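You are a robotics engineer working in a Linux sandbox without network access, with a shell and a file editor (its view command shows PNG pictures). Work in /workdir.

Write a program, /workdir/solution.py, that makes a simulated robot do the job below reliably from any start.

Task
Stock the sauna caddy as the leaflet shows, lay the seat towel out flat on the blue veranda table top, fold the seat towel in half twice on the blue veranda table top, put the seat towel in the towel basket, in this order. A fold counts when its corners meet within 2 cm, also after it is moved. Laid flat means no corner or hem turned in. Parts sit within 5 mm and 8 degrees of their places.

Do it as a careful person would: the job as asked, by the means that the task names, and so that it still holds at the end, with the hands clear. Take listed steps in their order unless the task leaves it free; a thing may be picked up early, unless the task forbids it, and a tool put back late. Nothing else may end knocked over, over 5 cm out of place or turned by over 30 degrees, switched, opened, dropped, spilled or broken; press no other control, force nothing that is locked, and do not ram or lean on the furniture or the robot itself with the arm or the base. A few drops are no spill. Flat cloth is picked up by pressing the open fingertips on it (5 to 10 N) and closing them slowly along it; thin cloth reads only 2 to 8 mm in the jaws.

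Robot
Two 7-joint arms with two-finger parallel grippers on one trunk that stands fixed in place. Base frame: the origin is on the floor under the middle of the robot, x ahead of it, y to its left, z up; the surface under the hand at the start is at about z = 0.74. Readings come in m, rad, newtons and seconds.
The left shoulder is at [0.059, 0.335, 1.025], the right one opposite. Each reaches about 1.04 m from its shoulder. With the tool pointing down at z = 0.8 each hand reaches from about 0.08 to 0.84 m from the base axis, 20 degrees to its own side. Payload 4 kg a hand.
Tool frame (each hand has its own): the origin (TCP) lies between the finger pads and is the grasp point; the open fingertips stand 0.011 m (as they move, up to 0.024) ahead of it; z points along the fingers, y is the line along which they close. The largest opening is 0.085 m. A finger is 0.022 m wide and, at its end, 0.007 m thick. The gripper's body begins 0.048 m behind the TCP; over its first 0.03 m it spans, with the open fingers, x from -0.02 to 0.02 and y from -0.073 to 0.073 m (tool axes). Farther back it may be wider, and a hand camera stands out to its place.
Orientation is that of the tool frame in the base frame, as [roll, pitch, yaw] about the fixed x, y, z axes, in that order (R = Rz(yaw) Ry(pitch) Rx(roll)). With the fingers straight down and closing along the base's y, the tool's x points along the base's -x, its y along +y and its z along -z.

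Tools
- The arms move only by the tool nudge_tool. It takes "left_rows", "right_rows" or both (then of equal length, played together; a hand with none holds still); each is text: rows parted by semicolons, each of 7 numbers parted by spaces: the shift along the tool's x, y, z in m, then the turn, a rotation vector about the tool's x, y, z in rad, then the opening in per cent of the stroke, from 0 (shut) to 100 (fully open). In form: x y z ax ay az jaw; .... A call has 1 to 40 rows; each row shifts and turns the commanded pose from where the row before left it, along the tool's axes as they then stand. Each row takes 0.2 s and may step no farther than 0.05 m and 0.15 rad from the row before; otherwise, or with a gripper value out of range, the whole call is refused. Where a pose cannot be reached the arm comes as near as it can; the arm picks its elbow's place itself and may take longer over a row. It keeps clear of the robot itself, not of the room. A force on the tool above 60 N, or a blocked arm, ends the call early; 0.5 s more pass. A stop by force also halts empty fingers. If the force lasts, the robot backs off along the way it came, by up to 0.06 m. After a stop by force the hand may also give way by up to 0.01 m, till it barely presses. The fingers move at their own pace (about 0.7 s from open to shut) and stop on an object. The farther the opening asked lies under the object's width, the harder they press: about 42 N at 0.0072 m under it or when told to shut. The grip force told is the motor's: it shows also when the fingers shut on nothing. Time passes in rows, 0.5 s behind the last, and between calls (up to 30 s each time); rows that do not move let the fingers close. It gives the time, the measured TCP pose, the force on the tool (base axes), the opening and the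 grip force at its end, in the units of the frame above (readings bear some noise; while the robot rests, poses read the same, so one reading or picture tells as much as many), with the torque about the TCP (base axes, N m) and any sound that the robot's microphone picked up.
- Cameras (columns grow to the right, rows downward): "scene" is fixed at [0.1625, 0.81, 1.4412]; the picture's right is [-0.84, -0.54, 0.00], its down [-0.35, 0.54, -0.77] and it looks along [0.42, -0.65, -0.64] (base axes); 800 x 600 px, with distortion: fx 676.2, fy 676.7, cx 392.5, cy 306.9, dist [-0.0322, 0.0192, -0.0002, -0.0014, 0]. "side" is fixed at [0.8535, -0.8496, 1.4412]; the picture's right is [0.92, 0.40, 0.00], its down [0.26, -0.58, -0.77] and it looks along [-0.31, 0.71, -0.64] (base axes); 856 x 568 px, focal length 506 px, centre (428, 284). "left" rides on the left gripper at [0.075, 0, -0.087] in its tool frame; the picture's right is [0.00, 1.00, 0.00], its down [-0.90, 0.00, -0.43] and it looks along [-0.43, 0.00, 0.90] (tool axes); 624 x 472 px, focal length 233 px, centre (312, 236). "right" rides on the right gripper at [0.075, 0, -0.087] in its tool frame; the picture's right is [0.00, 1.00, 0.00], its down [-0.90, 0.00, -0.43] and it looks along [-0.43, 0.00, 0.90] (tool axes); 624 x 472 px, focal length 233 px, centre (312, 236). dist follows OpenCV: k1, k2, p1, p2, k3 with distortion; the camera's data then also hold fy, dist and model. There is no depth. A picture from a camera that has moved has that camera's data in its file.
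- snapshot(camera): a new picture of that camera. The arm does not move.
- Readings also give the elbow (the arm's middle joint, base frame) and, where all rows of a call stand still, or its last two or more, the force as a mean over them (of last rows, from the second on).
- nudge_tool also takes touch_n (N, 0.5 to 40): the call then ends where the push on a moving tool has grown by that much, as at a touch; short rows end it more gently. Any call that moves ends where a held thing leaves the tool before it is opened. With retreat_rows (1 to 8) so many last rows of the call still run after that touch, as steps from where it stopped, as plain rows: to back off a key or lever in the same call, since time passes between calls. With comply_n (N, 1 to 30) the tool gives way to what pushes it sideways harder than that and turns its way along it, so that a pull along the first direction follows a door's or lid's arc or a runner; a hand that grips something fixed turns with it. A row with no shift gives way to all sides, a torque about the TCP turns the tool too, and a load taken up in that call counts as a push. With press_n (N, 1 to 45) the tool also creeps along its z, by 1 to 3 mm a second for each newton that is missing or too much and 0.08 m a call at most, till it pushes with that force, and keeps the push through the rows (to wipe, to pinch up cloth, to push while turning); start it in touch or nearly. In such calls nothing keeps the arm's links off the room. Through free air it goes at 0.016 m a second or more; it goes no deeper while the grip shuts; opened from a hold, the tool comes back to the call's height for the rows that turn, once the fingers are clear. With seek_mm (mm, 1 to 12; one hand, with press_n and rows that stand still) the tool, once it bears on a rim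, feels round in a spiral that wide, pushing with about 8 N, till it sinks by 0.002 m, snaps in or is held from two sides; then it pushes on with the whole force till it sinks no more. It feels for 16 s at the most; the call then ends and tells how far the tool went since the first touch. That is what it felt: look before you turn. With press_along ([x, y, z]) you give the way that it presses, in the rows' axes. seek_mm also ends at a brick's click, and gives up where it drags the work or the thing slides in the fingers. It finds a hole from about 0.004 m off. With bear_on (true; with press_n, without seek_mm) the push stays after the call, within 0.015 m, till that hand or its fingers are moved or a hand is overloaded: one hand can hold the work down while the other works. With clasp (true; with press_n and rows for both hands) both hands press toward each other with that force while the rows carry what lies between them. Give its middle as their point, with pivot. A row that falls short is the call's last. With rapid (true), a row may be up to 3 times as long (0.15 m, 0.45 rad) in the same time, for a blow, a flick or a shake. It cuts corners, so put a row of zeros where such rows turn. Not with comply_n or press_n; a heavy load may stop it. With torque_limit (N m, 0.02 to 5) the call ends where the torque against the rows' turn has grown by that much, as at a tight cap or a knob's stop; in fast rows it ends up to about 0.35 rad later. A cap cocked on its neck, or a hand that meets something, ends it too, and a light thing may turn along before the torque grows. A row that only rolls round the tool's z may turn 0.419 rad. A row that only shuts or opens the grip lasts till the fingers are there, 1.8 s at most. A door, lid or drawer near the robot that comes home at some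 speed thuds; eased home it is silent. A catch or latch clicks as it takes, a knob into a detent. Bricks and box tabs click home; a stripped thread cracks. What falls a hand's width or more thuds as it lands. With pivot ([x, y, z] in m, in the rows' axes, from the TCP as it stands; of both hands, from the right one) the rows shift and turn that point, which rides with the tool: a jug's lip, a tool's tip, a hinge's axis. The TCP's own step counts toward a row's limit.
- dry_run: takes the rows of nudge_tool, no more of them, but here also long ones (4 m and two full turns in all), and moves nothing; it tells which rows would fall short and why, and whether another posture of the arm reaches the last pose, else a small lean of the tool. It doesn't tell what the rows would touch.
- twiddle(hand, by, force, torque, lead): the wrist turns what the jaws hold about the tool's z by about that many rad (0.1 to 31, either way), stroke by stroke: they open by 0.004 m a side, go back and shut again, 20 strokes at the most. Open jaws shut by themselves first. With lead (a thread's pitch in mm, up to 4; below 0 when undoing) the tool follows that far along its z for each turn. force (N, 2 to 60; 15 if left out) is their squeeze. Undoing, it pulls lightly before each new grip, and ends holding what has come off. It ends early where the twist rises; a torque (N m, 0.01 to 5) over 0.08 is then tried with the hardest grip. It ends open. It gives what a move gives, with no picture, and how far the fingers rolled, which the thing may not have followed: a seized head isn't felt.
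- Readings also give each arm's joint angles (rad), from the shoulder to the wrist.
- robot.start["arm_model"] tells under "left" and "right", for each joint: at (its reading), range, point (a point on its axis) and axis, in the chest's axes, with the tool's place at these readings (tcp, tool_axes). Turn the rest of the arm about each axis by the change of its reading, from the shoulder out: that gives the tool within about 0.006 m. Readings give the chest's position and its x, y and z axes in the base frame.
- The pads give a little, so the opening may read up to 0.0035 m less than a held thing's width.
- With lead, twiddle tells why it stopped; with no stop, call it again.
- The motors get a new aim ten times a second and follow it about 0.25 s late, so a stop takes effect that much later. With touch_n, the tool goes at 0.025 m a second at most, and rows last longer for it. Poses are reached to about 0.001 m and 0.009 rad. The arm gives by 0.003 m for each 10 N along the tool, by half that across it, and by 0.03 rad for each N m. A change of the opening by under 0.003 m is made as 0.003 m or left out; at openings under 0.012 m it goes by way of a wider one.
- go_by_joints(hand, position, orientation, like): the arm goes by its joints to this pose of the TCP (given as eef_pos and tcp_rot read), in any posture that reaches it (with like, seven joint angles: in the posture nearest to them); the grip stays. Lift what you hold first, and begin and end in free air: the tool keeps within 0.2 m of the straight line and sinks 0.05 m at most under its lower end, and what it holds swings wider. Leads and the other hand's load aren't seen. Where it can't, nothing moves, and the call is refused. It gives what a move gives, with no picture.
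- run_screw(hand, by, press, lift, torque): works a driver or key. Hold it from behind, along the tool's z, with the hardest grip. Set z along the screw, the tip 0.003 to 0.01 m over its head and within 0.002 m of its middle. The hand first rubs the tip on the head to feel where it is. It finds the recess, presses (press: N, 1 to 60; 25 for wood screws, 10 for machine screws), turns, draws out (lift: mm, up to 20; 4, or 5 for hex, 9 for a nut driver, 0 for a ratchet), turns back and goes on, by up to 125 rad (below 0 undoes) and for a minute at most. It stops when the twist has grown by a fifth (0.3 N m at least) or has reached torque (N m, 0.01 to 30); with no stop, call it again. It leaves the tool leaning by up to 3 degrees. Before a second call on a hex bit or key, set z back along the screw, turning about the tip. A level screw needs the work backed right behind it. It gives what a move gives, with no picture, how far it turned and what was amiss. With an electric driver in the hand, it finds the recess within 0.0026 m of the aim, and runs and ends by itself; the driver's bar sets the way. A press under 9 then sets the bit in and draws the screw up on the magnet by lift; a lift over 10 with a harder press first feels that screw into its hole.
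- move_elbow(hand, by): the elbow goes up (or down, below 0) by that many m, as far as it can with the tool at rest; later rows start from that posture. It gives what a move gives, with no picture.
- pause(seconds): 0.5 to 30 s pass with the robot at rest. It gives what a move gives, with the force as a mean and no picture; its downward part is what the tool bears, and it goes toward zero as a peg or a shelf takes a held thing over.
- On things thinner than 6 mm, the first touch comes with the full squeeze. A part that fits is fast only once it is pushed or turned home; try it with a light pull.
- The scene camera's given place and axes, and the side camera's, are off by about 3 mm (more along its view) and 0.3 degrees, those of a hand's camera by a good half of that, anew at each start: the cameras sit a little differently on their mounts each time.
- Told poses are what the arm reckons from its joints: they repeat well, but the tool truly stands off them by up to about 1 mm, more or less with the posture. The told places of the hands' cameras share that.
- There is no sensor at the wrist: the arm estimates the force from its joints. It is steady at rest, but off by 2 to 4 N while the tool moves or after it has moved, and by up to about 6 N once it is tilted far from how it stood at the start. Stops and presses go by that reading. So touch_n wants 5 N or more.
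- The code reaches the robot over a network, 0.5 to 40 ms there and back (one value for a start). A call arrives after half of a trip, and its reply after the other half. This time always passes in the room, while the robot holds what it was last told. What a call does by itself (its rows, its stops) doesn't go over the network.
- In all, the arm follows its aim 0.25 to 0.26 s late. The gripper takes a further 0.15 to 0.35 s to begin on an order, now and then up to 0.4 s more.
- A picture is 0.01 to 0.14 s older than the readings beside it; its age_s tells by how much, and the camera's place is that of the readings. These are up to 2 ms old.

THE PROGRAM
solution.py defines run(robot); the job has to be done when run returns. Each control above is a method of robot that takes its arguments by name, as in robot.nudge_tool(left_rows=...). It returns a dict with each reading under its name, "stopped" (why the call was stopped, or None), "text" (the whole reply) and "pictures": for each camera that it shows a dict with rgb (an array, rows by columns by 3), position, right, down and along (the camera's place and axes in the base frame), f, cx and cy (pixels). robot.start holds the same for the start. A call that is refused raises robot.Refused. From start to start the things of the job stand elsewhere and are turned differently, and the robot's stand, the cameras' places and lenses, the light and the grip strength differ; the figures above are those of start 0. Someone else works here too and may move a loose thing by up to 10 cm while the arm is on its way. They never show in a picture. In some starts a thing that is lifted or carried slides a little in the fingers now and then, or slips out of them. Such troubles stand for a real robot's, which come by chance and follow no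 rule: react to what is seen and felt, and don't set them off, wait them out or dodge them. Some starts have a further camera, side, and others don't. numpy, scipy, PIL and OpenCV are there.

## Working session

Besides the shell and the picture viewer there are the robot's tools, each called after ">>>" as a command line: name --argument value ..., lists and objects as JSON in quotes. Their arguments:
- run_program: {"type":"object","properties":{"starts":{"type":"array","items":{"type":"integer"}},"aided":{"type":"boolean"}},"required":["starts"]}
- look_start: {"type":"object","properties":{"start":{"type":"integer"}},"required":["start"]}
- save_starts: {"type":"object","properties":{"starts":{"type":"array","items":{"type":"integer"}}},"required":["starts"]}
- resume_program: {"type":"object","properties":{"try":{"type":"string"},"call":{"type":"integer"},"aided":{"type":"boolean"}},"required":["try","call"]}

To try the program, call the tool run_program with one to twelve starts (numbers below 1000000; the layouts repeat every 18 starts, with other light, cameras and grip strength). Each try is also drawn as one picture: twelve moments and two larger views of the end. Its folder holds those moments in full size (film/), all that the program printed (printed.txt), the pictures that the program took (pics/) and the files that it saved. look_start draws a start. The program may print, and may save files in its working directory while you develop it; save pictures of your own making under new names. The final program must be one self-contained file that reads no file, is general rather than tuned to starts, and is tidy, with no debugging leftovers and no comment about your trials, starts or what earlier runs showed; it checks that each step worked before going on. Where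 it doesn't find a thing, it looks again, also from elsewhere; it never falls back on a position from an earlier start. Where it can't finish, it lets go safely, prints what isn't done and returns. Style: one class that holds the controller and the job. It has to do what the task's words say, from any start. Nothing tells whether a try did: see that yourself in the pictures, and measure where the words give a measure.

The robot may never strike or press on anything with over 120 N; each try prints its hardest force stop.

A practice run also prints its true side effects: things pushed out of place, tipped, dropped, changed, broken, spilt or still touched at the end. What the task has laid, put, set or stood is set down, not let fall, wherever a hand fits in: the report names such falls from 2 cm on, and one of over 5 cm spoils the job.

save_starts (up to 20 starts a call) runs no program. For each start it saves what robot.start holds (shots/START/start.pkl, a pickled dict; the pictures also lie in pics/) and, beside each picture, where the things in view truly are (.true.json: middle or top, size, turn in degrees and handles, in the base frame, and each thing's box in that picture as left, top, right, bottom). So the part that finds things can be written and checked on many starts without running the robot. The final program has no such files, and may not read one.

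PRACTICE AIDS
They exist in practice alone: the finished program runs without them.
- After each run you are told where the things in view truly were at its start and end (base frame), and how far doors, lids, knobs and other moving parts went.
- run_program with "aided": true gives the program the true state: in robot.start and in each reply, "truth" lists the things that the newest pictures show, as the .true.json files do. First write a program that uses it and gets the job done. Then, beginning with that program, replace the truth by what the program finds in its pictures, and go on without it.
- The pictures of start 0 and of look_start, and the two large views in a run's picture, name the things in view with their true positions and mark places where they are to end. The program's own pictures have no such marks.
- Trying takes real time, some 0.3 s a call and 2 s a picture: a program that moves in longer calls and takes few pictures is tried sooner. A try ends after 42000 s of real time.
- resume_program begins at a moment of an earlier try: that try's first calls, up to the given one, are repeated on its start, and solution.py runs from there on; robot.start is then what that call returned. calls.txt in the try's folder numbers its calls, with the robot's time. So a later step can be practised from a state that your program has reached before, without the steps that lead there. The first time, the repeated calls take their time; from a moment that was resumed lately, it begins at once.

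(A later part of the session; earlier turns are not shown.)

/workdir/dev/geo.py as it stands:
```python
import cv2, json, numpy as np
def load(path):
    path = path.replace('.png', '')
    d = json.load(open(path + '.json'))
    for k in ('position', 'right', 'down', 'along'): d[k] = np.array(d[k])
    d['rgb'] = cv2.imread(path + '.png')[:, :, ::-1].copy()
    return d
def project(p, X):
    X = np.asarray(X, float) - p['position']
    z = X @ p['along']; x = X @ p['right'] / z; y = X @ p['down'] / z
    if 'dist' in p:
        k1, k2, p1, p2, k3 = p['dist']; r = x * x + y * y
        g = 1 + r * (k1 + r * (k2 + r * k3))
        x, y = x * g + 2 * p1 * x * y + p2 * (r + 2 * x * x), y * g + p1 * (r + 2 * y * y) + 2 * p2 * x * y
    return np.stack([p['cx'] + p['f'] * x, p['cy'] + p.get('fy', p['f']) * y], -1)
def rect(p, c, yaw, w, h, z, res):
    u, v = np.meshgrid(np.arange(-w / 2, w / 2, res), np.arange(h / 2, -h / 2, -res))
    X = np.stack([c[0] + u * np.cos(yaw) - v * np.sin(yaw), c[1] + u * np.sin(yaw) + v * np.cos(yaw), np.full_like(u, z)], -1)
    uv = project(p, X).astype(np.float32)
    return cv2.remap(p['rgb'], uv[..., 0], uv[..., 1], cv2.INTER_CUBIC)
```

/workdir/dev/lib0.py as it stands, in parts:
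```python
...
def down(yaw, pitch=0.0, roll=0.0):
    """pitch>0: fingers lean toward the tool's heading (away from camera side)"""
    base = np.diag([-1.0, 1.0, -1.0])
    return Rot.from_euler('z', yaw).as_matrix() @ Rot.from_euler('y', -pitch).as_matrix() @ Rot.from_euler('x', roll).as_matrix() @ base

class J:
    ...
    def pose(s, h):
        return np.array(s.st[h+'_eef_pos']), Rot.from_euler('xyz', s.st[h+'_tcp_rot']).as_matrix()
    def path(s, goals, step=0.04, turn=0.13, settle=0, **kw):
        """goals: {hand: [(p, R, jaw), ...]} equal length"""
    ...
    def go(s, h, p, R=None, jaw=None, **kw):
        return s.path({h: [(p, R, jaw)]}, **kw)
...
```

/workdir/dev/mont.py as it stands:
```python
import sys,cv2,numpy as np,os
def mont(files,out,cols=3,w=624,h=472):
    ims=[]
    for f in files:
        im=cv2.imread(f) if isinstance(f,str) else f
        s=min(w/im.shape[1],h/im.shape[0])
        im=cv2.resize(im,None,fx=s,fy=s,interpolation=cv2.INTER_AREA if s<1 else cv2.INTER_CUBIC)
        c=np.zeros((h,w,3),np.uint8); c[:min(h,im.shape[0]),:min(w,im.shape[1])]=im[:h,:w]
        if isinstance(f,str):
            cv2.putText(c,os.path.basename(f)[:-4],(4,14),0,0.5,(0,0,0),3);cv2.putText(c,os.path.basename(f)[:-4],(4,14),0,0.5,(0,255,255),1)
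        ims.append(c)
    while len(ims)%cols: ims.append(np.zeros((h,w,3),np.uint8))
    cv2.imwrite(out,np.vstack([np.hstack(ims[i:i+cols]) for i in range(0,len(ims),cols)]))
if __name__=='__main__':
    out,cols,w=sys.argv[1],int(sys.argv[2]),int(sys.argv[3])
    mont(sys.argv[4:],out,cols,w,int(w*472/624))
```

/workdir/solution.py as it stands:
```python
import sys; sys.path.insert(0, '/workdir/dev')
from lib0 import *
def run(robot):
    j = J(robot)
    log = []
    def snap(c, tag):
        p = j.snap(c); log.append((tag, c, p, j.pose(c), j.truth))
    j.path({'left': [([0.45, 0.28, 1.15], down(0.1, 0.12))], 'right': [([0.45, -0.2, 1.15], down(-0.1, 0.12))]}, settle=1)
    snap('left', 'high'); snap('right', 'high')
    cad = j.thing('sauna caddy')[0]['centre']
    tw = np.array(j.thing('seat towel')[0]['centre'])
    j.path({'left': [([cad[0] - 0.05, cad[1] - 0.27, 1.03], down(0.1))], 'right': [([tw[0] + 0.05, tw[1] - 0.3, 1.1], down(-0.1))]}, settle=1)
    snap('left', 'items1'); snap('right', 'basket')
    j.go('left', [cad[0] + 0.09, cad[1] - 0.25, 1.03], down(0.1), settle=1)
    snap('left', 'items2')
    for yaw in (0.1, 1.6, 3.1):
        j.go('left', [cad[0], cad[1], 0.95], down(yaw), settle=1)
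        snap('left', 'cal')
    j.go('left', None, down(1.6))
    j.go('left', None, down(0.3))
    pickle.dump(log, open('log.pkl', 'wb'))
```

>>> run_program --starts '[6,15,3,17]' --aided true

```text
start 6: the program ran to its end; ended at 19 s after 16 calls; force stops 0; side effects: none; picture: runs/004_start6/film.png
truly, at the start (base frame, m): sauna caddy middle [0.452, 0.451, 0.751], turned -91.0 degrees; brown scent bottle middle [0.365, 0.175, 0.785], turned -151.0 degrees; green scent bottle middle [0.666, 0.126, 0.785], turned 7.0 degrees; grey scent bottle middle [0.395, 0.267, 0.785], turned -158.0 degrees; foot balm pot middle [0.291, 0.272, 0.766], turned -63.0 degrees; round yellow soap middle [0.266, 0.156, 0.758], turned 153.0 degrees; round bath brush middle [0.615, 0.046, 0.773], turned -133.0 degrees; berry cordial can middle [0.445, 0.151, 0.786], turned 104.0 degrees; berry cordial can middle [0.474, 0.237, 0.786], turned 122.0 degrees; seat towel middle [0.396, -0.065, 0.759], its own corners [[0.406, 0.04, 0.741], [0.461, -0.108, 0.741], [0.342, -0.181, 0.742], [0.297, -0.014, 0.756]], 27% lying open; blue veranda table top top [0.57, 0.0, 0.74], turned -90.0 degrees; towel basket top [0.546, -0.383, 0.745], turned -81.0 degrees; sauna caddy leaflet middle [0.769, 0.408, 0.873], turned -90.0 degrees; towel basket middle [0.546, -0.383, 0.76], turned -81.0 degrees
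truly, at the end (base frame, m): sauna caddy middle [0.452, 0.451, 0.751], turned -91.0 degrees; brown scent bottle middle [0.365, 0.175, 0.785], turned -151.0 degrees; green scent bottle middle [0.666, 0.126, 0.785], turned 7.0 degrees; grey scent bottle middle [0.395, 0.267, 0.785], turned -158.0 degrees; foot balm pot middle [0.291, 0.272, 0.766], turned -63.0 degrees; round yellow soap middle [0.266, 0.156, 0.758], turned 153.0 degrees; round bath brush middle [0.615, 0.046, 0.773], turned -133.0 degrees; berry cordial can middle [0.445, 0.151, 0.786], turned 104.0 degrees; berry cordial can middle [0.474, 0.237, 0.786], turned 122.0 degrees; seat towel middle [0.396, -0.065, 0.759], its own corners [[0.406, 0.04, 0.741], [0.461, -0.108, 0.741], [0.342, -0.181, 0.742], [0.297, -0.014, 0.756]], 27% lying open; blue veranda table top top [0.57, 0.0, 0.74], turned -90.0 degrees; towel basket top [0.546, -0.383, 0.745], turned -81.0 degrees; sauna caddy leaflet middle [0.769, 0.408, 0.873], turned -90.0 degrees; towel basket middle [0.546, -0.383, 0.76], turned -81.0 degrees
left at [0.4499 0.2795 1.1501] err [-0.0001 -0.0005  0.0001] 0.005 F [0.7, -0.2, -0.8] w 0.0851 0.1 q [-0.82, 0.531, -1.672, 1.395, 0.627, 1.695, 2.311]  t 1.8 dt 1.8 real 1.5
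right at [ 0.4498 -0.2001  1.1501] err [-0.0002 -0.0001  0.0001] 0.0043 F [-0.4, 0.3, 1.4] w 0.0851 0.0 q [0.211, 0.161, -0.18, 1.36, 0.082, 1.52, 2.656]  t 1.8 dt 1.8 real 1.5
left at [0.4026 0.182  1.0295] err [ 0.0006  0.001  -0.0005] 0.009 F [1.8, 0.3, -1.7] w 0.0851 0.0 q [-0.527, 0.581, -1.489, 1.688, 0.588, 1.431, 1.993]  t 3.8 dt 2.0 real 1.4
right at [ 0.446  -0.3648  1.1003] err [0.     0.0002 0.0003] 0.0064 F [0.5, 0.0, 1.2] w 0.0851 0.0 q [-0.384, 0.194, -0.365, 1.482, 0.072, 1.473, 3.056]  t 3.8 dt 2.0 real 1.4
left at [0.542  0.2002 1.0294] err [ 0.     -0.0008 -0.0006] 0.0021 F [-0.4, -0.1, -1.2] w 0.0851 0.0 q [-0.335, 0.796, -1.311, 1.265, 0.761, 1.607, 2.203]  t 5.3 dt 1.5 real 1.1
left at [0.4522 0.4512 0.9507] err [0.0002 0.0002 0.0007] 0.0007 F [1.4, -1.1, -1.8] w 0.0851 0.0 q [-1.112, 0.834, -1.478, 1.74, 0.846, 1.389, 2.517]  t 7.5 dt 2.2 real 1.5
left at [0.4527 0.4512 0.9497] err [ 0.0007  0.0002 -0.0003] 0.0035 F [1.6, -0.3, -0.7] w 0.0851 0.2 q [-1.012, 0.585, -1.098, 1.742, 0.564, 1.173, 1.295]  t 10.6 dt 3.1 real 2.2
left at [0.4527 0.4503 0.9497] err [ 0.0007 -0.0007 -0.0003] 0.006 F [-0.2, 0.6, -1.4] w 0.0851 0.1 q [-0.789, 0.428, -0.682, 1.754, 0.305, 1.065, 0.047]  t 13.7 dt 3.1 real 2.2
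left at [0.4519 0.4507 0.9494] err [-0.0008  0.0004 -0.0003] 0.0062 F [1.9, -0.6, -0.9] w 0.0851 0.1 q [-1.018, 0.578, -1.094, 1.751, 0.557, 1.161, 1.295]  t 16.7 dt 3.0 real 2.2
left at [0.4522 0.4506 0.949 ] err [ 0.0003 -0.0001 -0.0004] 0.0065 F [-0.1, 0.7, -0.2] w 0.0851 0.1 q [-1.11, 0.798, -1.431, 1.745, 0.812, 1.346, 2.356]  t 19.4 dt 2.7 real 2.3

start 15: the program ran to its end; ended at 19 s after 16 calls; force stops 0; side effects: none; picture: runs/004_start15/film.png
truly, at the start (base frame, m): sauna caddy middle [0.575, 0.432, 0.751], turned 130.0 degrees; brown scent bottle middle [0.452, 0.006, 0.785], turned 74.0 degrees; green scent bottle middle [0.684, -0.064, 0.785], turned 176.0 degrees; grey scent bottle middle [0.457, 0.066, 0.785], turned 70.0 degrees; foot balm pot middle [0.464, 0.151, 0.766], turned 89.0 degrees; round yellow soap middle [0.558, 0.054, 0.758], turned -31.0 degrees; round bath brush middle [0.597, 0.216, 0.773], turned -114.0 degrees; berry cordial can middle [0.685, 0.188, 0.786], turned -30.0 degrees; berry cordial can middle [0.657, 0.086, 0.786], turned -31.0 degrees; seat towel middle [0.546, -0.115, 0.759], its own corners [[0.556, -0.01, 0.741], [0.611, -0.158, 0.741], [0.492, -0.23, 0.742], [0.447, -0.064, 0.756]], 27% lying open; blue veranda table top top [0.72, -0.05, 0.74], turned -90.0 degrees; towel basket top [0.59, -0.401, 0.745], turned -96.0 degrees; sauna caddy leaflet middle [0.884, 0.228, 0.873], turned -94.0 degrees; towel basket middle [0.59, -0.401, 0.76], turned -96.0 degrees
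truly, at the end (base frame, m): sauna caddy middle [0.575, 0.432, 0.751], turned 130.0 degrees; brown scent bottle middle [0.452, 0.006, 0.785], turned 74.0 degrees; green scent bottle middle [0.684, -0.064, 0.785], turned 176.0 degrees; grey scent bottle middle [0.457, 0.066, 0.785], turned 70.0 degrees; foot balm pot middle [0.464, 0.151, 0.766], turned 89.0 degrees; round yellow soap middle [0.558, 0.054, 0.758], turned -31.0 degrees; round bath brush middle [0.597, 0.216, 0.773], turned -114.0 degrees; berry cordial can middle [0.685, 0.188, 0.786], turned -30.0 degrees; berry cordial can middle [0.657, 0.086, 0.786], turned -31.0 degrees; seat towel middle [0.546, -0.115, 0.759], its own corners [[0.556, -0.01, 0.741], [0.611, -0.158, 0.741], [0.492, -0.23, 0.742], [0.447, -0.064, 0.756]], 27% lying open; blue veranda table top top [0.72, -0.05, 0.74], turned -90.0 degrees; towel basket top [0.59, -0.401, 0.745], turned -96.0 degrees; towel basket middle [0.59, -0.401, 0.76], turned -96.0 degrees; sauna caddy leaflet middle [0.884, 0.228, 0.873], turned -94.0 degrees
left at [0.45   0.28   1.1502] err [0.     0.     0.0002] 0.0047 F [-0.7, -0.4, -0.5] w 0.0853 0.2 q [-0.838, 0.403, -1.489, 1.395, 0.478, 1.607, 2.461]  t 1.6 dt 1.6 real 1.2
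right at [ 0.4498 -0.1999  1.1505] err [-0.0002  0.0001  0.0005] 0.0021 F [-1.0, 2.1, -0.6] w 0.0853 0.1 q [-0.18, 0.208, -0.696, 1.347, 0.202, 1.532, 2.545]  t 1.6 dt 1.6 real 1.2
left at [0.5255 0.1624 1.0295] err [ 0.0005  0.0004 -0.0005] 0.0071 F [-1.9, -0.6, -1.4] w 0.0853 0.0 q [-0.229, 0.712, -1.161, 1.288, 0.648, 1.536, 2.19]  t 3.7 dt 2.1 real 1.5
right at [ 0.5957 -0.4159  1.0996] err [-0.0003 -0.0009 -0.0004] 0.0066 F [0.0, 2.1, 0.3] w 0.0853 0.0 q [-0.391, 0.637, -0.557, 0.869, 0.325, 1.71, 3.016]  t 3.7 dt 2.1 real 1.5
left at [0.6648 0.1826 1.0293] err [-0.0002  0.0006 -0.0007] 0.0026 F [0.3, -0.8, 0.0] w 0.0853 0.2 q [-0.009, 0.969, -1.028, 0.625, 0.805, 1.785, 2.512]  t 5.3 dt 1.6 real 1.1
left at [0.5745 0.4313 0.9494] err [-0.0005 -0.0007 -0.0006] 0.003 F [-0.5, 0.1, -1.6] w 0.0853 0.1 q [-0.747, 0.874, -1.169, 1.339, 0.792, 1.428, 2.656]  t 7.4 dt 2.1 real 1.4
left at [0.5759 0.4332 0.9515] err [0.0009 0.0012 0.0015] 0.0036 F [1.4, -0.3, -1.1] w 0.0853 0.1 q [-0.63, 0.73, -0.82, 1.332, 0.529, 1.302, 1.34]  t 10.6 dt 3.2 real 2.2
left at [0.5753 0.4315 0.9498] err [ 0.0003 -0.0005 -0.0002] 0.0053 F [-1.0, -1.4, -1.0] w 0.0853 0.1 q [-0.456, 0.634, -0.452, 1.349, 0.274, 1.22, 0.031]  t 13.7 dt 3.1 real 2.2
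left at [0.575  0.4311 0.9494] err [-0.0003 -0.0004 -0.0004] 0.0043 F [-0.9, -0.6, 1.4] w 0.0853 0.1 q [-0.627, 0.723, -0.813, 1.347, 0.527, 1.286, 1.34]  t 16.6 dt 2.9 real 2.2
left at [0.5747 0.4314 0.9495] err [-0.0003  0.0003  0.0001] 0.0039 F [0.9, -1.3, 0.4] w 0.0853 0.1 q [-0.728, 0.843, -1.107, 1.339, 0.749, 1.401, 2.487]  t 19.1 dt 2.5 real 2.2

start 3: the program ran to its end; ended at 15 s after 16 calls; force stops 0; side effects: none; picture: runs/004_start3/film.png
truly, at the start (base frame, m): sauna caddy middle [0.473, 0.561, 0.751], turned 115.0 degrees; brown scent bottle middle [0.479, 0.303, 0.785], turned 155.0 degrees; green scent bottle middle [0.588, 0.142, 0.785], turned 103.0 degrees; grey scent bottle middle [0.608, 0.213, 0.785], turned -35.0 degrees; foot balm pot middle [0.351, 0.342, 0.766], turned 102.0 degrees; round yellow soap middle [0.411, 0.201, 0.758], turned -47.0 degrees; round bath brush middle [0.508, 0.208, 0.773], turned 154.0 degrees; berry cordial can middle [0.285, 0.178, 0.786], turned 116.0 degrees; berry cordial can middle [0.569, 0.308, 0.786], turned 21.0 degrees; seat towel middle [0.446, 0.035, 0.759], its own corners [[0.456, 0.14, 0.741], [0.511, -0.008, 0.741], [0.392, -0.081, 0.742], [0.347, 0.086, 0.756]], 27% lying open; blue veranda table top top [0.62, 0.1, 0.74], turned -90.0 degrees; towel basket top [0.465, -0.278, 0.745], turned -90.0 degrees; towel basket middle [0.465, -0.278, 0.76], turned -90.0 degrees
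truly, at the end (base frame, m): sauna caddy middle [0.473, 0.561, 0.751], turned 115.0 degrees; brown scent bottle middle [0.479, 0.303, 0.785], turned 155.0 degrees; green scent bottle middle [0.588, 0.142, 0.785], turned 103.0 degrees; grey scent bottle middle [0.608, 0.213, 0.785], turned -35.0 degrees; foot balm pot middle [0.351, 0.342, 0.766], turned 102.0 degrees; round yellow soap middle [0.411, 0.201, 0.758], turned -47.0 degrees; round bath brush middle [0.508, 0.208, 0.773], turned 154.0 degrees; berry cordial can middle [0.285, 0.178, 0.786], turned 116.0 degrees; berry cordial can middle [0.569, 0.308, 0.786], turned 21.0 degrees; seat towel middle [0.446, 0.035, 0.759], its own corners [[0.456, 0.14, 0.741], [0.511, -0.008, 0.741], [0.392, -0.081, 0.742], [0.347, 0.086, 0.756]], 27% lying open; blue veranda table top top [0.62, 0.1, 0.74], turned -90.0 degrees; towel basket top [0.465, -0.278, 0.745], turned -90.0 degrees; towel basket middle [0.465, -0.278, 0.76], turned -90.0 degrees; sauna caddy leaflet middle [0.825, 0.49, 0.873], turned -81.0 degrees
left at [0.4499 0.2797 1.1507] err [-0.0001 -0.0003  0.0007] 0.0027 F [0.5, 0.6, -0.1] w 0.0853 0.1 q [1.274, 0.253, 1.48, 1.452, -0.264, 1.543, -3.061]  t 2.5 dt 2.5 real 2.0
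right at [ 0.4501 -0.2004  1.1507] err [ 0.0001 -0.0004  0.0007] 0.0037 F [0.7, -0.5, 0.4] w 0.0853 0.1 q [0.36, 0.152, 0.007, 1.363, 0.049, 1.518, 2.688]  t 2.5 dt 2.5 real 2.0
left at [0.4231 0.2911 1.0291] err [ 0.0001  0.0001 -0.0009] 0.0064 F [-0.4, 0.6, -0.4] w 0.0853 0.1 q [1.182, 0.49, 1.597, 1.77, -0.499, 1.403, -2.74]  t 4.1 dt 1.6 real 1.1
right at [ 0.4961 -0.2654  1.0995] err [ 0.0001 -0.0004 -0.0005] 0.0064 F [0.2, -1.5, 0.8] w 0.0853 0.1 q [0.197, 0.304, 0.072, 1.321, -0.016, 1.517, 2.915]  t 4.1 dt 1.6 real 1.1
left at [0.5631 0.31   1.0292] err [ 0.0001 -0.001  -0.0008] 0.0079 F [0.2, -0.5, 0.7] w 0.0853 0.1 q [0.67, 0.721, 1.285, 1.302, -0.688, 1.595, -2.726]  t 5.8 dt 1.7 real 1.1
left at [0.4716 0.5616 0.9519] err [-0.0014  0.0006  0.0019] 0.0032 F [-0.5, -0.6, 0.7] w 0.0853 0.0 q [0.178, 0.703, 1.206, 1.588, -0.672, 1.323, -2.124]  t 8.1 dt 2.3 real 1.6
left at [0.4722 0.5606 0.9492] err [-0.0008 -0.0004 -0.0008] 0.1216 F [1.2, 0.6, -0.2] w 0.0853 0.1 q [0.166, 1.333, 2.073, 1.593, -1.288, 2.046, -3.06]  t 11.3 dt 3.2 real 2.4
   !! left hand out of reach, approached as far as the arm can: row 12 (row 12: joint 6, 7 at its end (1 is at the shoulder); short by 0.001 m and 0.122 rad)
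left at [0.4709 0.5612 0.949 ] err [-0.0021  0.0002 -0.001 ] 1.6134 F [1.3, 0.3, 0.4] w 0.0853 0.1 q [0.164, 1.332, 2.073, 1.597, -1.285, 2.044, -3.065]  t 12.1 dt 0.8 real 0.6
   !! left hand out of reach, approached as far as the arm can: row 1 (row 1: joint 6, 7 at its end (1 is at the shoulder); short by 0.001 m and 0.122 rad)
left at [0.4709 0.5612 0.9489] err [ 0.      0.     -0.0001] 0.1136 F [1.3, 0.3, 0.4] w 0.0853 0.0 q [0.164, 1.332, 2.072, 1.595, -1.285, 2.044, -3.065]  t 12.9 dt 0.8 real 0.6
   !! left hand out of reach, approached as far as the arm can: row 1 (row 1: joint 6, 7 at its end (1 is at the shoulder); short by 0.001 m and 0.105 rad)
left at [0.4704 0.5612 0.9491] err [-0.0005  0.      0.0002] 0.006 F [-0.6, -0.1, -1.1] w 0.0853 0.0 q [0.244, 1.037, 1.7, 1.599, -1.033, 1.672, -2.026]  t 15.4 dt 2.5 real 2.0

start 17: the program ran to its end; ended at 15 s after 16 calls; force stops 0; side effects: none; picture: runs/004_start17/film.png
truly, at the start (base frame, m): sauna caddy middle [0.523, 0.588, 0.751], turned -42.0 degrees; brown scent bottle middle [0.484, 0.236, 0.785], turned -7.0 degrees; green scent bottle middle [0.391, 0.305, 0.785], turned -174.0 degrees; grey scent bottle middle [0.727, 0.197, 0.785], turned 174.0 degrees; foot balm pot middle [0.331, 0.305, 0.766], turned 97.0 degrees; round yellow soap middle [0.309, 0.443, 0.758], turned 16.0 degrees; round bath brush middle [0.616, 0.156, 0.773], turned -148.0 degrees; berry cordial can middle [0.655, 0.353, 0.786], turned 85.0 degrees; berry cordial can middle [0.567, 0.246, 0.786], turned 96.0 degrees; seat towel middle [0.446, 0.035, 0.759], its own corners [[0.456, 0.14, 0.741], [0.511, -0.008, 0.741], [0.392, -0.08, 0.742], [0.347, 0.087, 0.756]], 27% lying open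; blue veranda table top top [0.62, 0.1, 0.74], turned -90.0 degrees; towel basket top [0.48, -0.276, 0.745], turned -75.0 degrees; towel basket middle [0.48, -0.276, 0.76], turned -75.0 degrees
truly, at the end (base frame, m): sauna caddy middle [0.523, 0.588, 0.751], turned -42.0 degrees; brown scent bottle middle [0.484, 0.236, 0.785], turned -7.0 degrees; green scent bottle middle [0.391, 0.305, 0.785], turned -174.0 degrees; grey scent bottle middle [0.727, 0.197, 0.785], turned 174.0 degrees; foot balm pot middle [0.331, 0.305, 0.766], turned 97.0 degrees; round yellow soap middle [0.309, 0.443, 0.758], turned 16.0 degrees; round bath brush middle [0.616, 0.156, 0.773], turned -148.0 degrees; berry cordial can middle [0.655, 0.353, 0.786], turned 85.0 degrees; berry cordial can middle [0.567, 0.246, 0.786], turned 96.0 degrees; seat towel middle [0.446, 0.035, 0.759], its own corners [[0.456, 0.14, 0.741], [0.511, -0.008, 0.741], [0.392, -0.08, 0.742], [0.347, 0.087, 0.756]], 27% lying open; blue veranda table top top [0.62, 0.1, 0.74], turned -90.0 degrees; towel basket top [0.48, -0.276, 0.745], turned -75.0 degrees; sauna caddy leaflet middle [0.833, 0.481, 0.873], turned -86.0 degrees; towel basket middle [0.48, -0.276, 0.76], turned -75.0 degrees
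left at [0.4507 0.2793 1.1502] err [ 0.0007 -0.0007  0.0002] 0.0031 F [0.4, 2.1, -0.4] w 0.0852 0.1 q [1.276, 0.258, 1.485, 1.454, -0.267, 1.541, -3.061]  t 3.1 dt 3.1 real 2.3
right at [ 0.4496 -0.2011  1.1496] err [-0.0004 -0.0011 -0.0004] 0.005 F [-1.0, 1.2, 0.7] w 0.0852 0.1 q [0.435, 0.15, 0.098, 1.368, 0.035, 1.518, 2.704]  t 3.1 dt 3.1 real 2.3
left at [0.4718 0.3185 1.0291] err [-0.0012  0.0005 -0.0009] 0.0062 F [1.7, 0.1, -0.6] w 0.0852 0.0 q [0.894, 0.51, 1.356, 1.623, -0.504, 1.426, -2.724]  t 4.6 dt 1.5 real 1.1
right at [ 0.4963 -0.2643  1.1007] err [0.0003 0.0007 0.0007] 0.0118 F [-0.5, 1.0, 1.8] w 0.0852 0.0 q [0.257, 0.297, 0.157, 1.33, -0.047, 1.508, 2.943]  t 4.6 dt 1.5 real 1.1
left at [0.6132 0.3376 1.0308] err [ 0.0002 -0.0004  0.0008] 0.0049 F [-0.4, 0.1, 1.5] w 0.0852 0.0 q [0.471, 0.78, 1.147, 1.08, -0.698, 1.653, -2.773]  t 6.2 dt 1.6 real 1.1
left at [0.5234 0.5885 0.9514] err [0.0004 0.0005 0.0014] 0.0074 F [-1.2, 0.5, 0.3] w 0.0852 0.0 q [0.051, 0.782, 1.098, 1.372, -0.693, 1.391, -2.201]  t 8.4 dt 2.2 real 1.6
left at [0.5205 0.5873 0.9496] err [-0.0025 -0.0007 -0.0004] 0.2844 F [0.7, -0.6, 1.0] w 0.0852 0.1 q [0.084, 1.332, 2.025, 1.381, -1.398, 2.053, -3.063]  t 11.4 dt 3.0 real 2.2
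   !! left hand out of reach, approached as far as the arm can: row 11 (row 11: joint 6, 7 at its end (1 is at the shoulder); short by 0.001 m and 0.122 rad)
left at [0.5192 0.5878 0.9497] err [-0.0038 -0.0002 -0.0003] 1.7844 F [0.4, -0.5, 0.5] w 0.0852 0.0 q [0.082, 1.33, 2.023, 1.382, -1.395, 2.051, -3.06]  t 12.2 dt 0.8 real 0.6
   !! left hand out of reach, approached as far as the arm can: row 1 (row 1: joint 6, 7 at its end (1 is at the shoulder); short by 0.001 m and 0.122 rad)
left at [0.5179 0.5876 0.9496] err [-0.0013 -0.0002 -0.0001] 0.2757 F [-0.3, 0.2, 0.0] w 0.0852 0.0 q [0.089, 1.33, 2.026, 1.405, -1.396, 2.044, -3.056]  t 12.9 dt 0.7 real 0.6
   !! left hand out of reach, approached as far as the arm can: row 1 (row 1: joint 6, 7 at its end (1 is at the shoulder); short by 0.001 m and 0.087 rad)
left at [0.5184 0.5877 0.9491] err [ 0.0005  0.0001 -0.0005] 0.0064 F [0.6, 0.2, -0.6] w 0.0852 0.1 q [0.14, 1.063, 1.614, 1.384, -1.075, 1.705, -2.157]  t 15.0 dt 2.1 real 1.6
```

```bash
cd /workdir; ls -la --time-style=full-iso runs/*/printed.txt runs/*/solution.py
```

```text
-rw-r--r-- 1 agent agent 12158 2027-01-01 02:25:26.602880966 +0000 runs/002_start0/printed.txt
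-rw-r--r-- 1 agent agent  3205 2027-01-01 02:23:35.913487522 +0000 runs/002_start0/solution.py
-rw-r--r-- 1 agent agent  3928 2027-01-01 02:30:19.424007975 +0000 runs/003_start5/printed.txt
-rw-r--r-- 1 agent agent  1202 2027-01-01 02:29:46.759127421 +0000 runs/003_start5/solution.py
-rw-r--r-- 1 agent agent  1775 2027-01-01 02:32:19.176355339 +0000 runs/004_start15/printed.txt
-rw-r--r-- 1 agent agent  1008 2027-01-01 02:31:59.391521747 +0000 runs/004_start15/solution.py
-rw-r--r-- 1 agent agent  2233 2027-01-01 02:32:15.119930617 +0000 runs/004_start17/printed.txt
-rw-r--r-- 1 agent agent  1008 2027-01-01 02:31:59.130379601 +0000 runs/004_start17/solution.py
-rw-r--r-- 1 agent agent  2241 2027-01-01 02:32:16.558905966 +0000 runs/004_start3/printed.txt
-rw-r--r-- 1 agent agent  1008 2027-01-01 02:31:59.737726555 +0000 runs/004_start3/solution.py
-rw-r--r-- 1 agent agent  1773 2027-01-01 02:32:18.466071591 +0000 runs/004_start6/printed.txt
-rw-r--r-- 1 agent agent  1008 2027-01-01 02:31:58.969636046 +0000 runs/004_start6/solution.py
```

```bash
cd /workdir
python3 - <<'EOF'
import pickle,sys
sys.path.insert(0,'dev')
from mont import mont
ims=[]
for s in (6,15,17):
    L=pickle.load(open(f'runs/004_start{s}/log.pkl','rb'))
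    for i in (0,1,2,4,5,6): ims.append(L[i][2]['rgb'][...,::-1].copy())
mont(ims[:12],'v/a.png',3)
EOF
```

```text
(no output)
```

View /workdir/v/a.png

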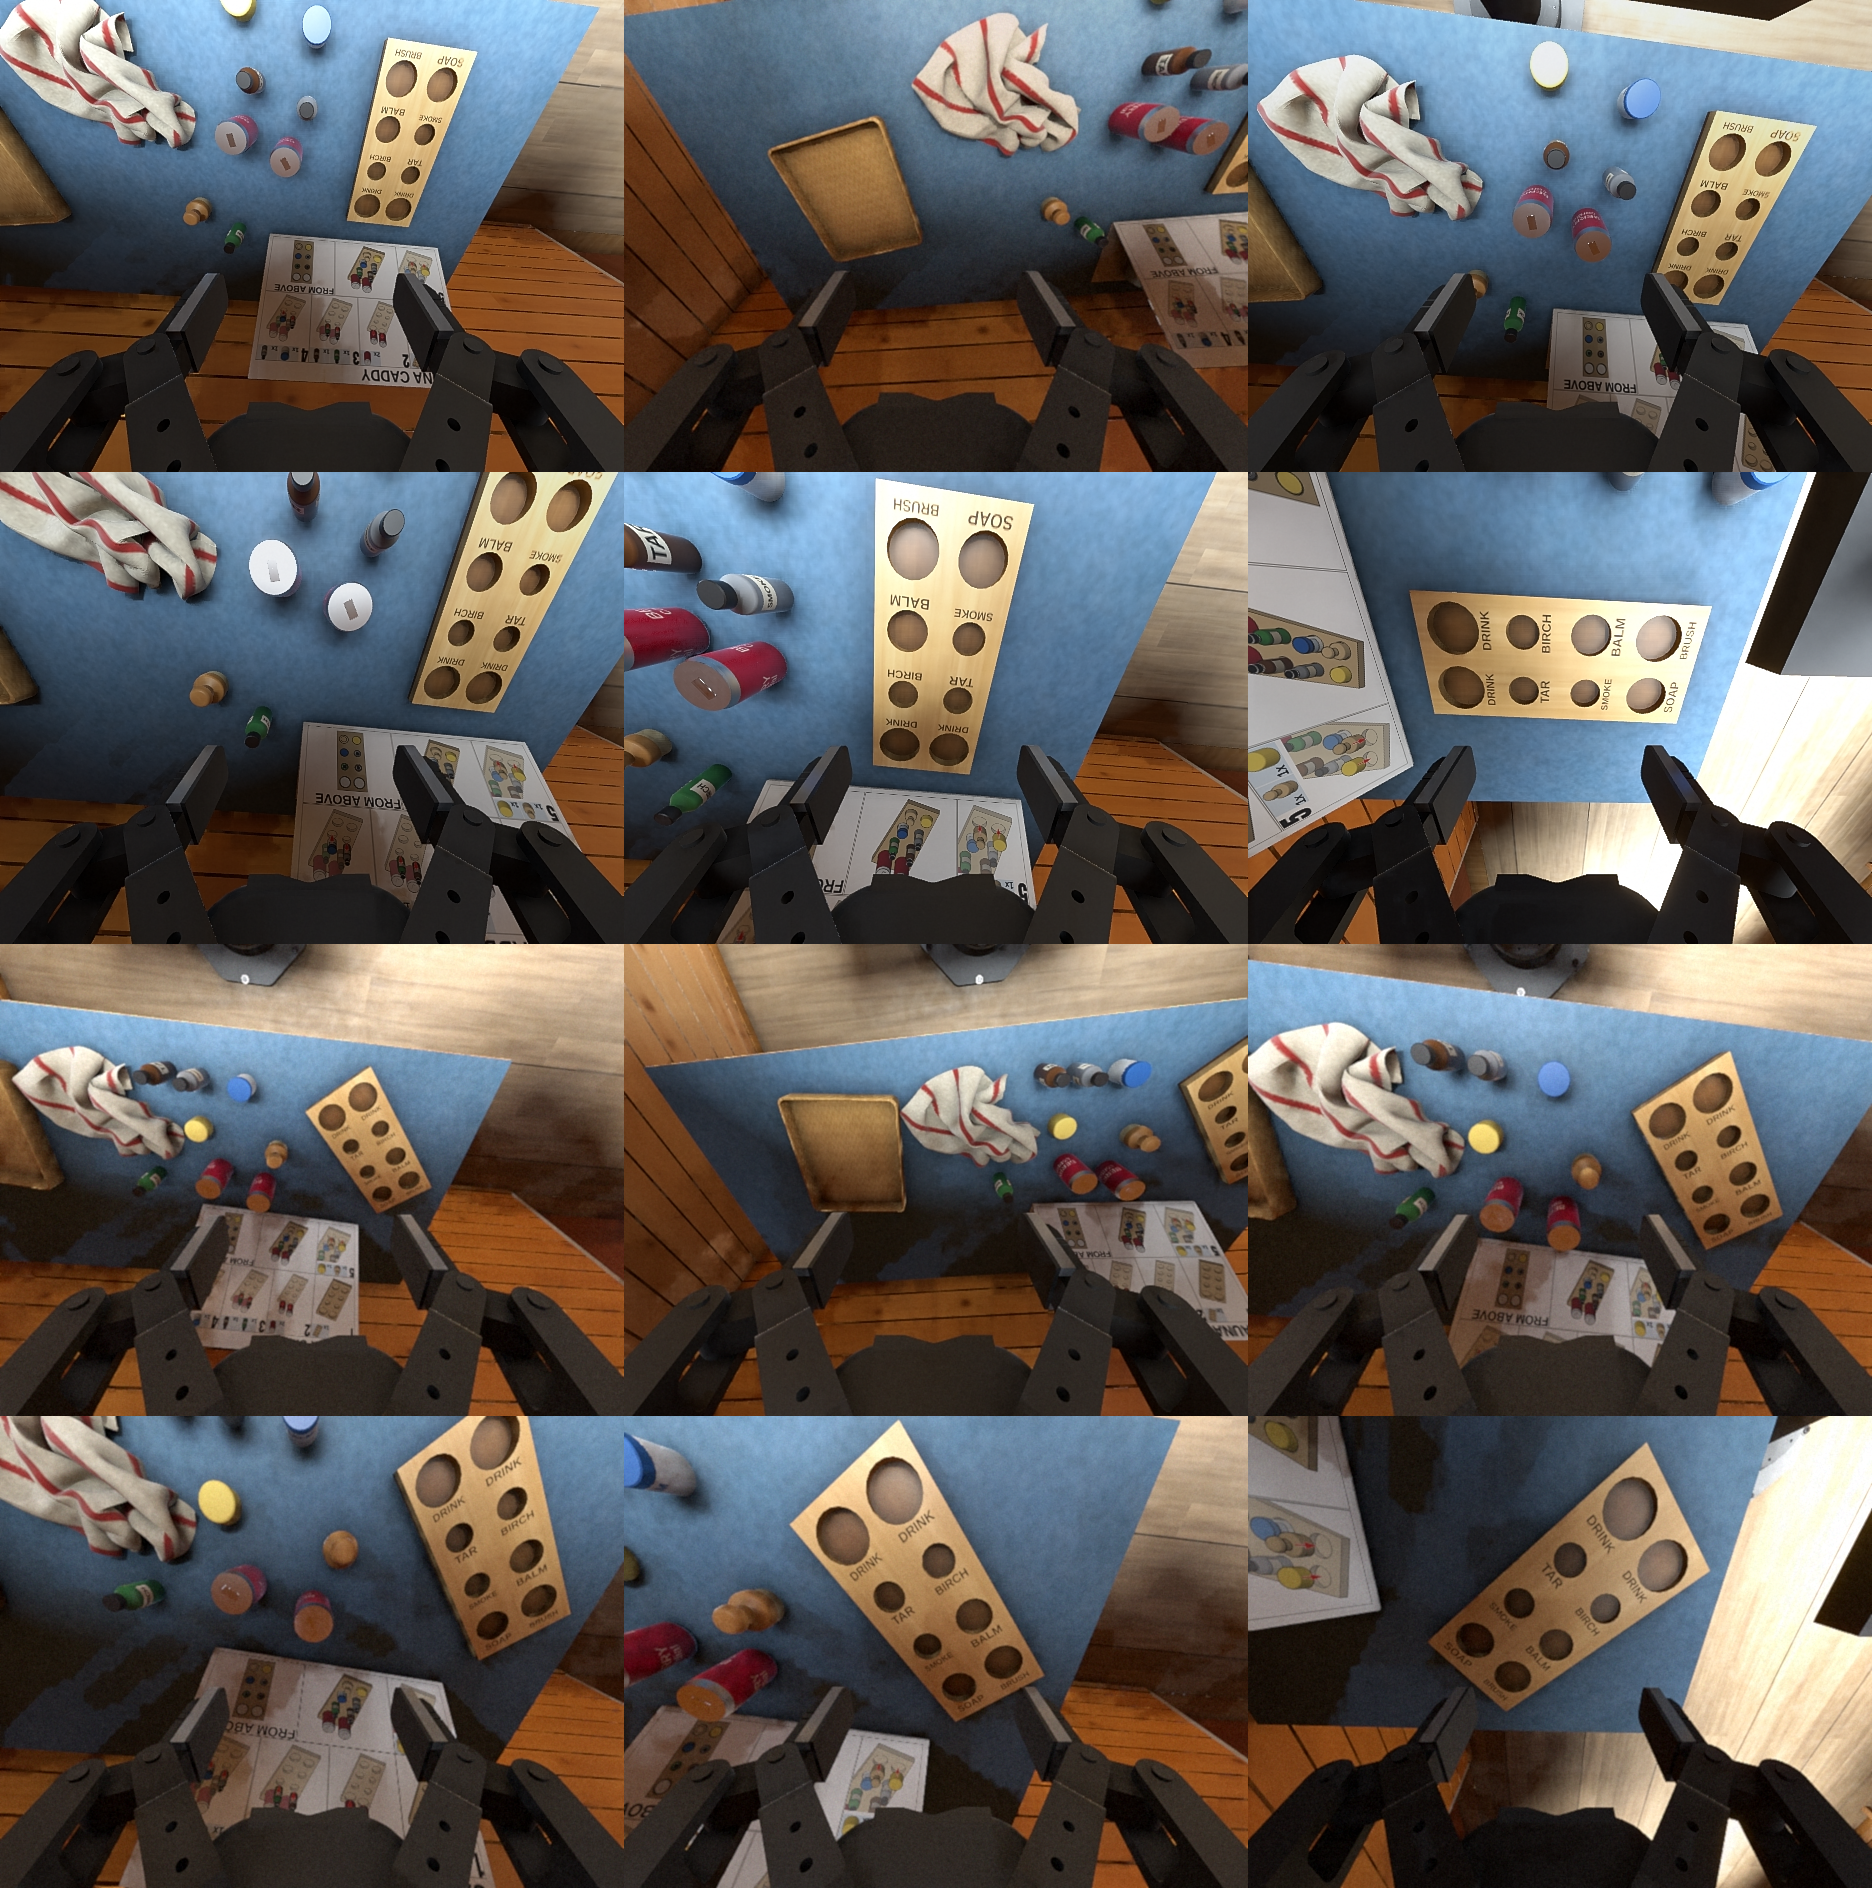

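```bash
cd /workdir; cat > solution.py <<'EOF'
import sys, io, contextlib; sys.path.insert(0, '/workdir/dev')
from lib0 import *
def run(robot):
  with contextlib.redirect_stdout(open('log.txt', 'w')):
    j = J(robot)
    log = []
    def snap(c, tag):
        p = j.snap(c); log.append((tag, c, p, j.pose(c), j.truth))
    j.go('right', [0.45, -0.35, 1.1])
    j.go('left', [0.5, 0.42, 1.05], down(1.6))
    j.go('left', None, down(3.1))
    j.go('left', None, down(4.7))
    j.go('left', [0.5, 0.42, 0.85], down(4.7, 0.7), settle=1)
    snap('left', 'side')
    j.go('left', [0.5, 0.42, 1.0], down(4.7, 0.0))
    j.go('left', [0.38, 0.3, 1.0], down(4.7, 0.0))
    j.go('left', [0.38, 0.28, 0.83], down(4.7, 0.7), settle=1)
    snap('left', 'side')
    j.go('left', [0.38, 0.28, 1.0], down(4.7, 0.0))
    pickle.dump(log, open('log.pkl', 'wb'))
EOF
```

```text
(no output)
```

>>> run_program --starts '[14]' --aided true

```text
start 14: the program ran to its end; ended at 20 s after 11 calls; force stops 0; side effects: none; picture: runs/005_start14/film.png
truly, at the start (base frame, m): sauna caddy middle [0.52, 0.503, 0.751], turned -80.0 degrees; brown scent bottle middle [0.558, 0.367, 0.785], turned -152.0 degrees; green scent bottle middle [0.593, 0.263, 0.785], turned 4.0 degrees; grey scent bottle middle [0.652, 0.175, 0.785], turned 31.0 degrees; foot balm pot middle [0.509, 0.163, 0.766], turned 122.0 degrees; round yellow soap middle [0.37, 0.152, 0.758], turned 22.0 degrees; round bath brush middle [0.489, 0.252, 0.773], turned -124.0 degrees; berry cordial can middle [0.578, 0.078, 0.786], turned -172.0 degrees; berry cordial can middle [0.694, 0.085, 0.786], turned 26.0 degrees; seat towel middle [0.446, -0.015, 0.759], its own corners [[0.456, 0.09, 0.741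], [0.511, -0.058, 0.741], [0.392, -0.13, 0.742], [0.347, 0.037, 0.756]], 27% lying open; blue veranda table top top [0.62, 0.05, 0.74], turned -90.0 degrees; towel basket top [0.586, -0.29, 0.745], turned -92.0 degrees; sauna caddy leaflet middle [0.832, 0.447, 0.873], turned -87.0 degrees; towel basket middle [0.586, -0.29, 0.76], turned -92.0 degrees
truly, at the end (base frame, m): sauna caddy middle [0.52, 0.503, 0.751], turned -80.0 degrees; brown scent bottle middle [0.558, 0.367, 0.785], turned -152.0 degrees; green scent bottle middle [0.593, 0.263, 0.785], turned 4.0 degrees; grey scent bottle middle [0.652, 0.175, 0.785], turned 31.0 degrees; foot balm pot middle [0.509, 0.163, 0.766], turned 122.0 degrees; round yellow soap middle [0.37, 0.152, 0.758], turned 22.0 degrees; round bath brush middle [0.489, 0.252, 0.773], turned -124.0 degrees; berry cordial can middle [0.578, 0.078, 0.786], turned -172.0 degrees; berry cordial can middle [0.694, 0.085, 0.786], turned 26.0 degrees; seat towel middle [0.446, -0.015, 0.759], its own corners [[0.456, 0.09, 0.741], [0.511, -0.058, 0.741], [0.392, -0.13, 0.742], [0.347, 0.037, 0.756]], 27% lying open; blue veranda table top top [0.62, 0.05, 0.74], turned -90.0 degrees; towel basket top [0.586, -0.29, 0.745], turned -92.0 degrees; towel basket middle [0.586, -0.29, 0.76], turned -92.0 degrees
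```

```bash
cd /workdir; cat > dev/t3.py <<'EOF'
import sys,pickle,glob; sys.path.insert(0,'/workdir/dev')
from geo import *
L=pickle.load(open(glob.glob('runs/005*/log.pkl')[0],'rb'))
rows=[]
for tag,c,p,pose,truth in L:
    ims=[]
    for t in truth:
        if t.get('size',[1])[0]>0.06 or 'size' not in t: continue
        c=np.array(t['centre']); d=c[:2]-p['position'][:2]; d/=np.linalg.norm(d)
        res=0.0003
        u,v=np.meshgrid(np.arange(-0.036,0.036,res),np.arange(0.12,-0.02,-res))
        X=np.stack([c[0]+u*d[1],c[1]-u*d[0],0.74+v],-1)
        uv=project(p,X).astype(np.float32)-0.5
        r=cv2.remap(p['rgb'],uv[...,0],uv[...,1],cv2.INTER_CUBIC)
        for k in range(-3,4):
            x=int((k/100+0.036)/res); r[::4,x]=(0,255,0)
        for k in range(0,11):
            y=int((0.12-k/100)/res); r[y,::4]=(0,255,0) if k%5 else (255,255,0)
        ims.append(r)
    while len(ims)<8: ims.append(ims[0]*0)
    rows.append(np.hstack(ims))
cv2.imwrite('v/a.png',np.vstack(rows)[...,::-1])
EOF
python3 dev/t3.py
```

```text
(no output)
```

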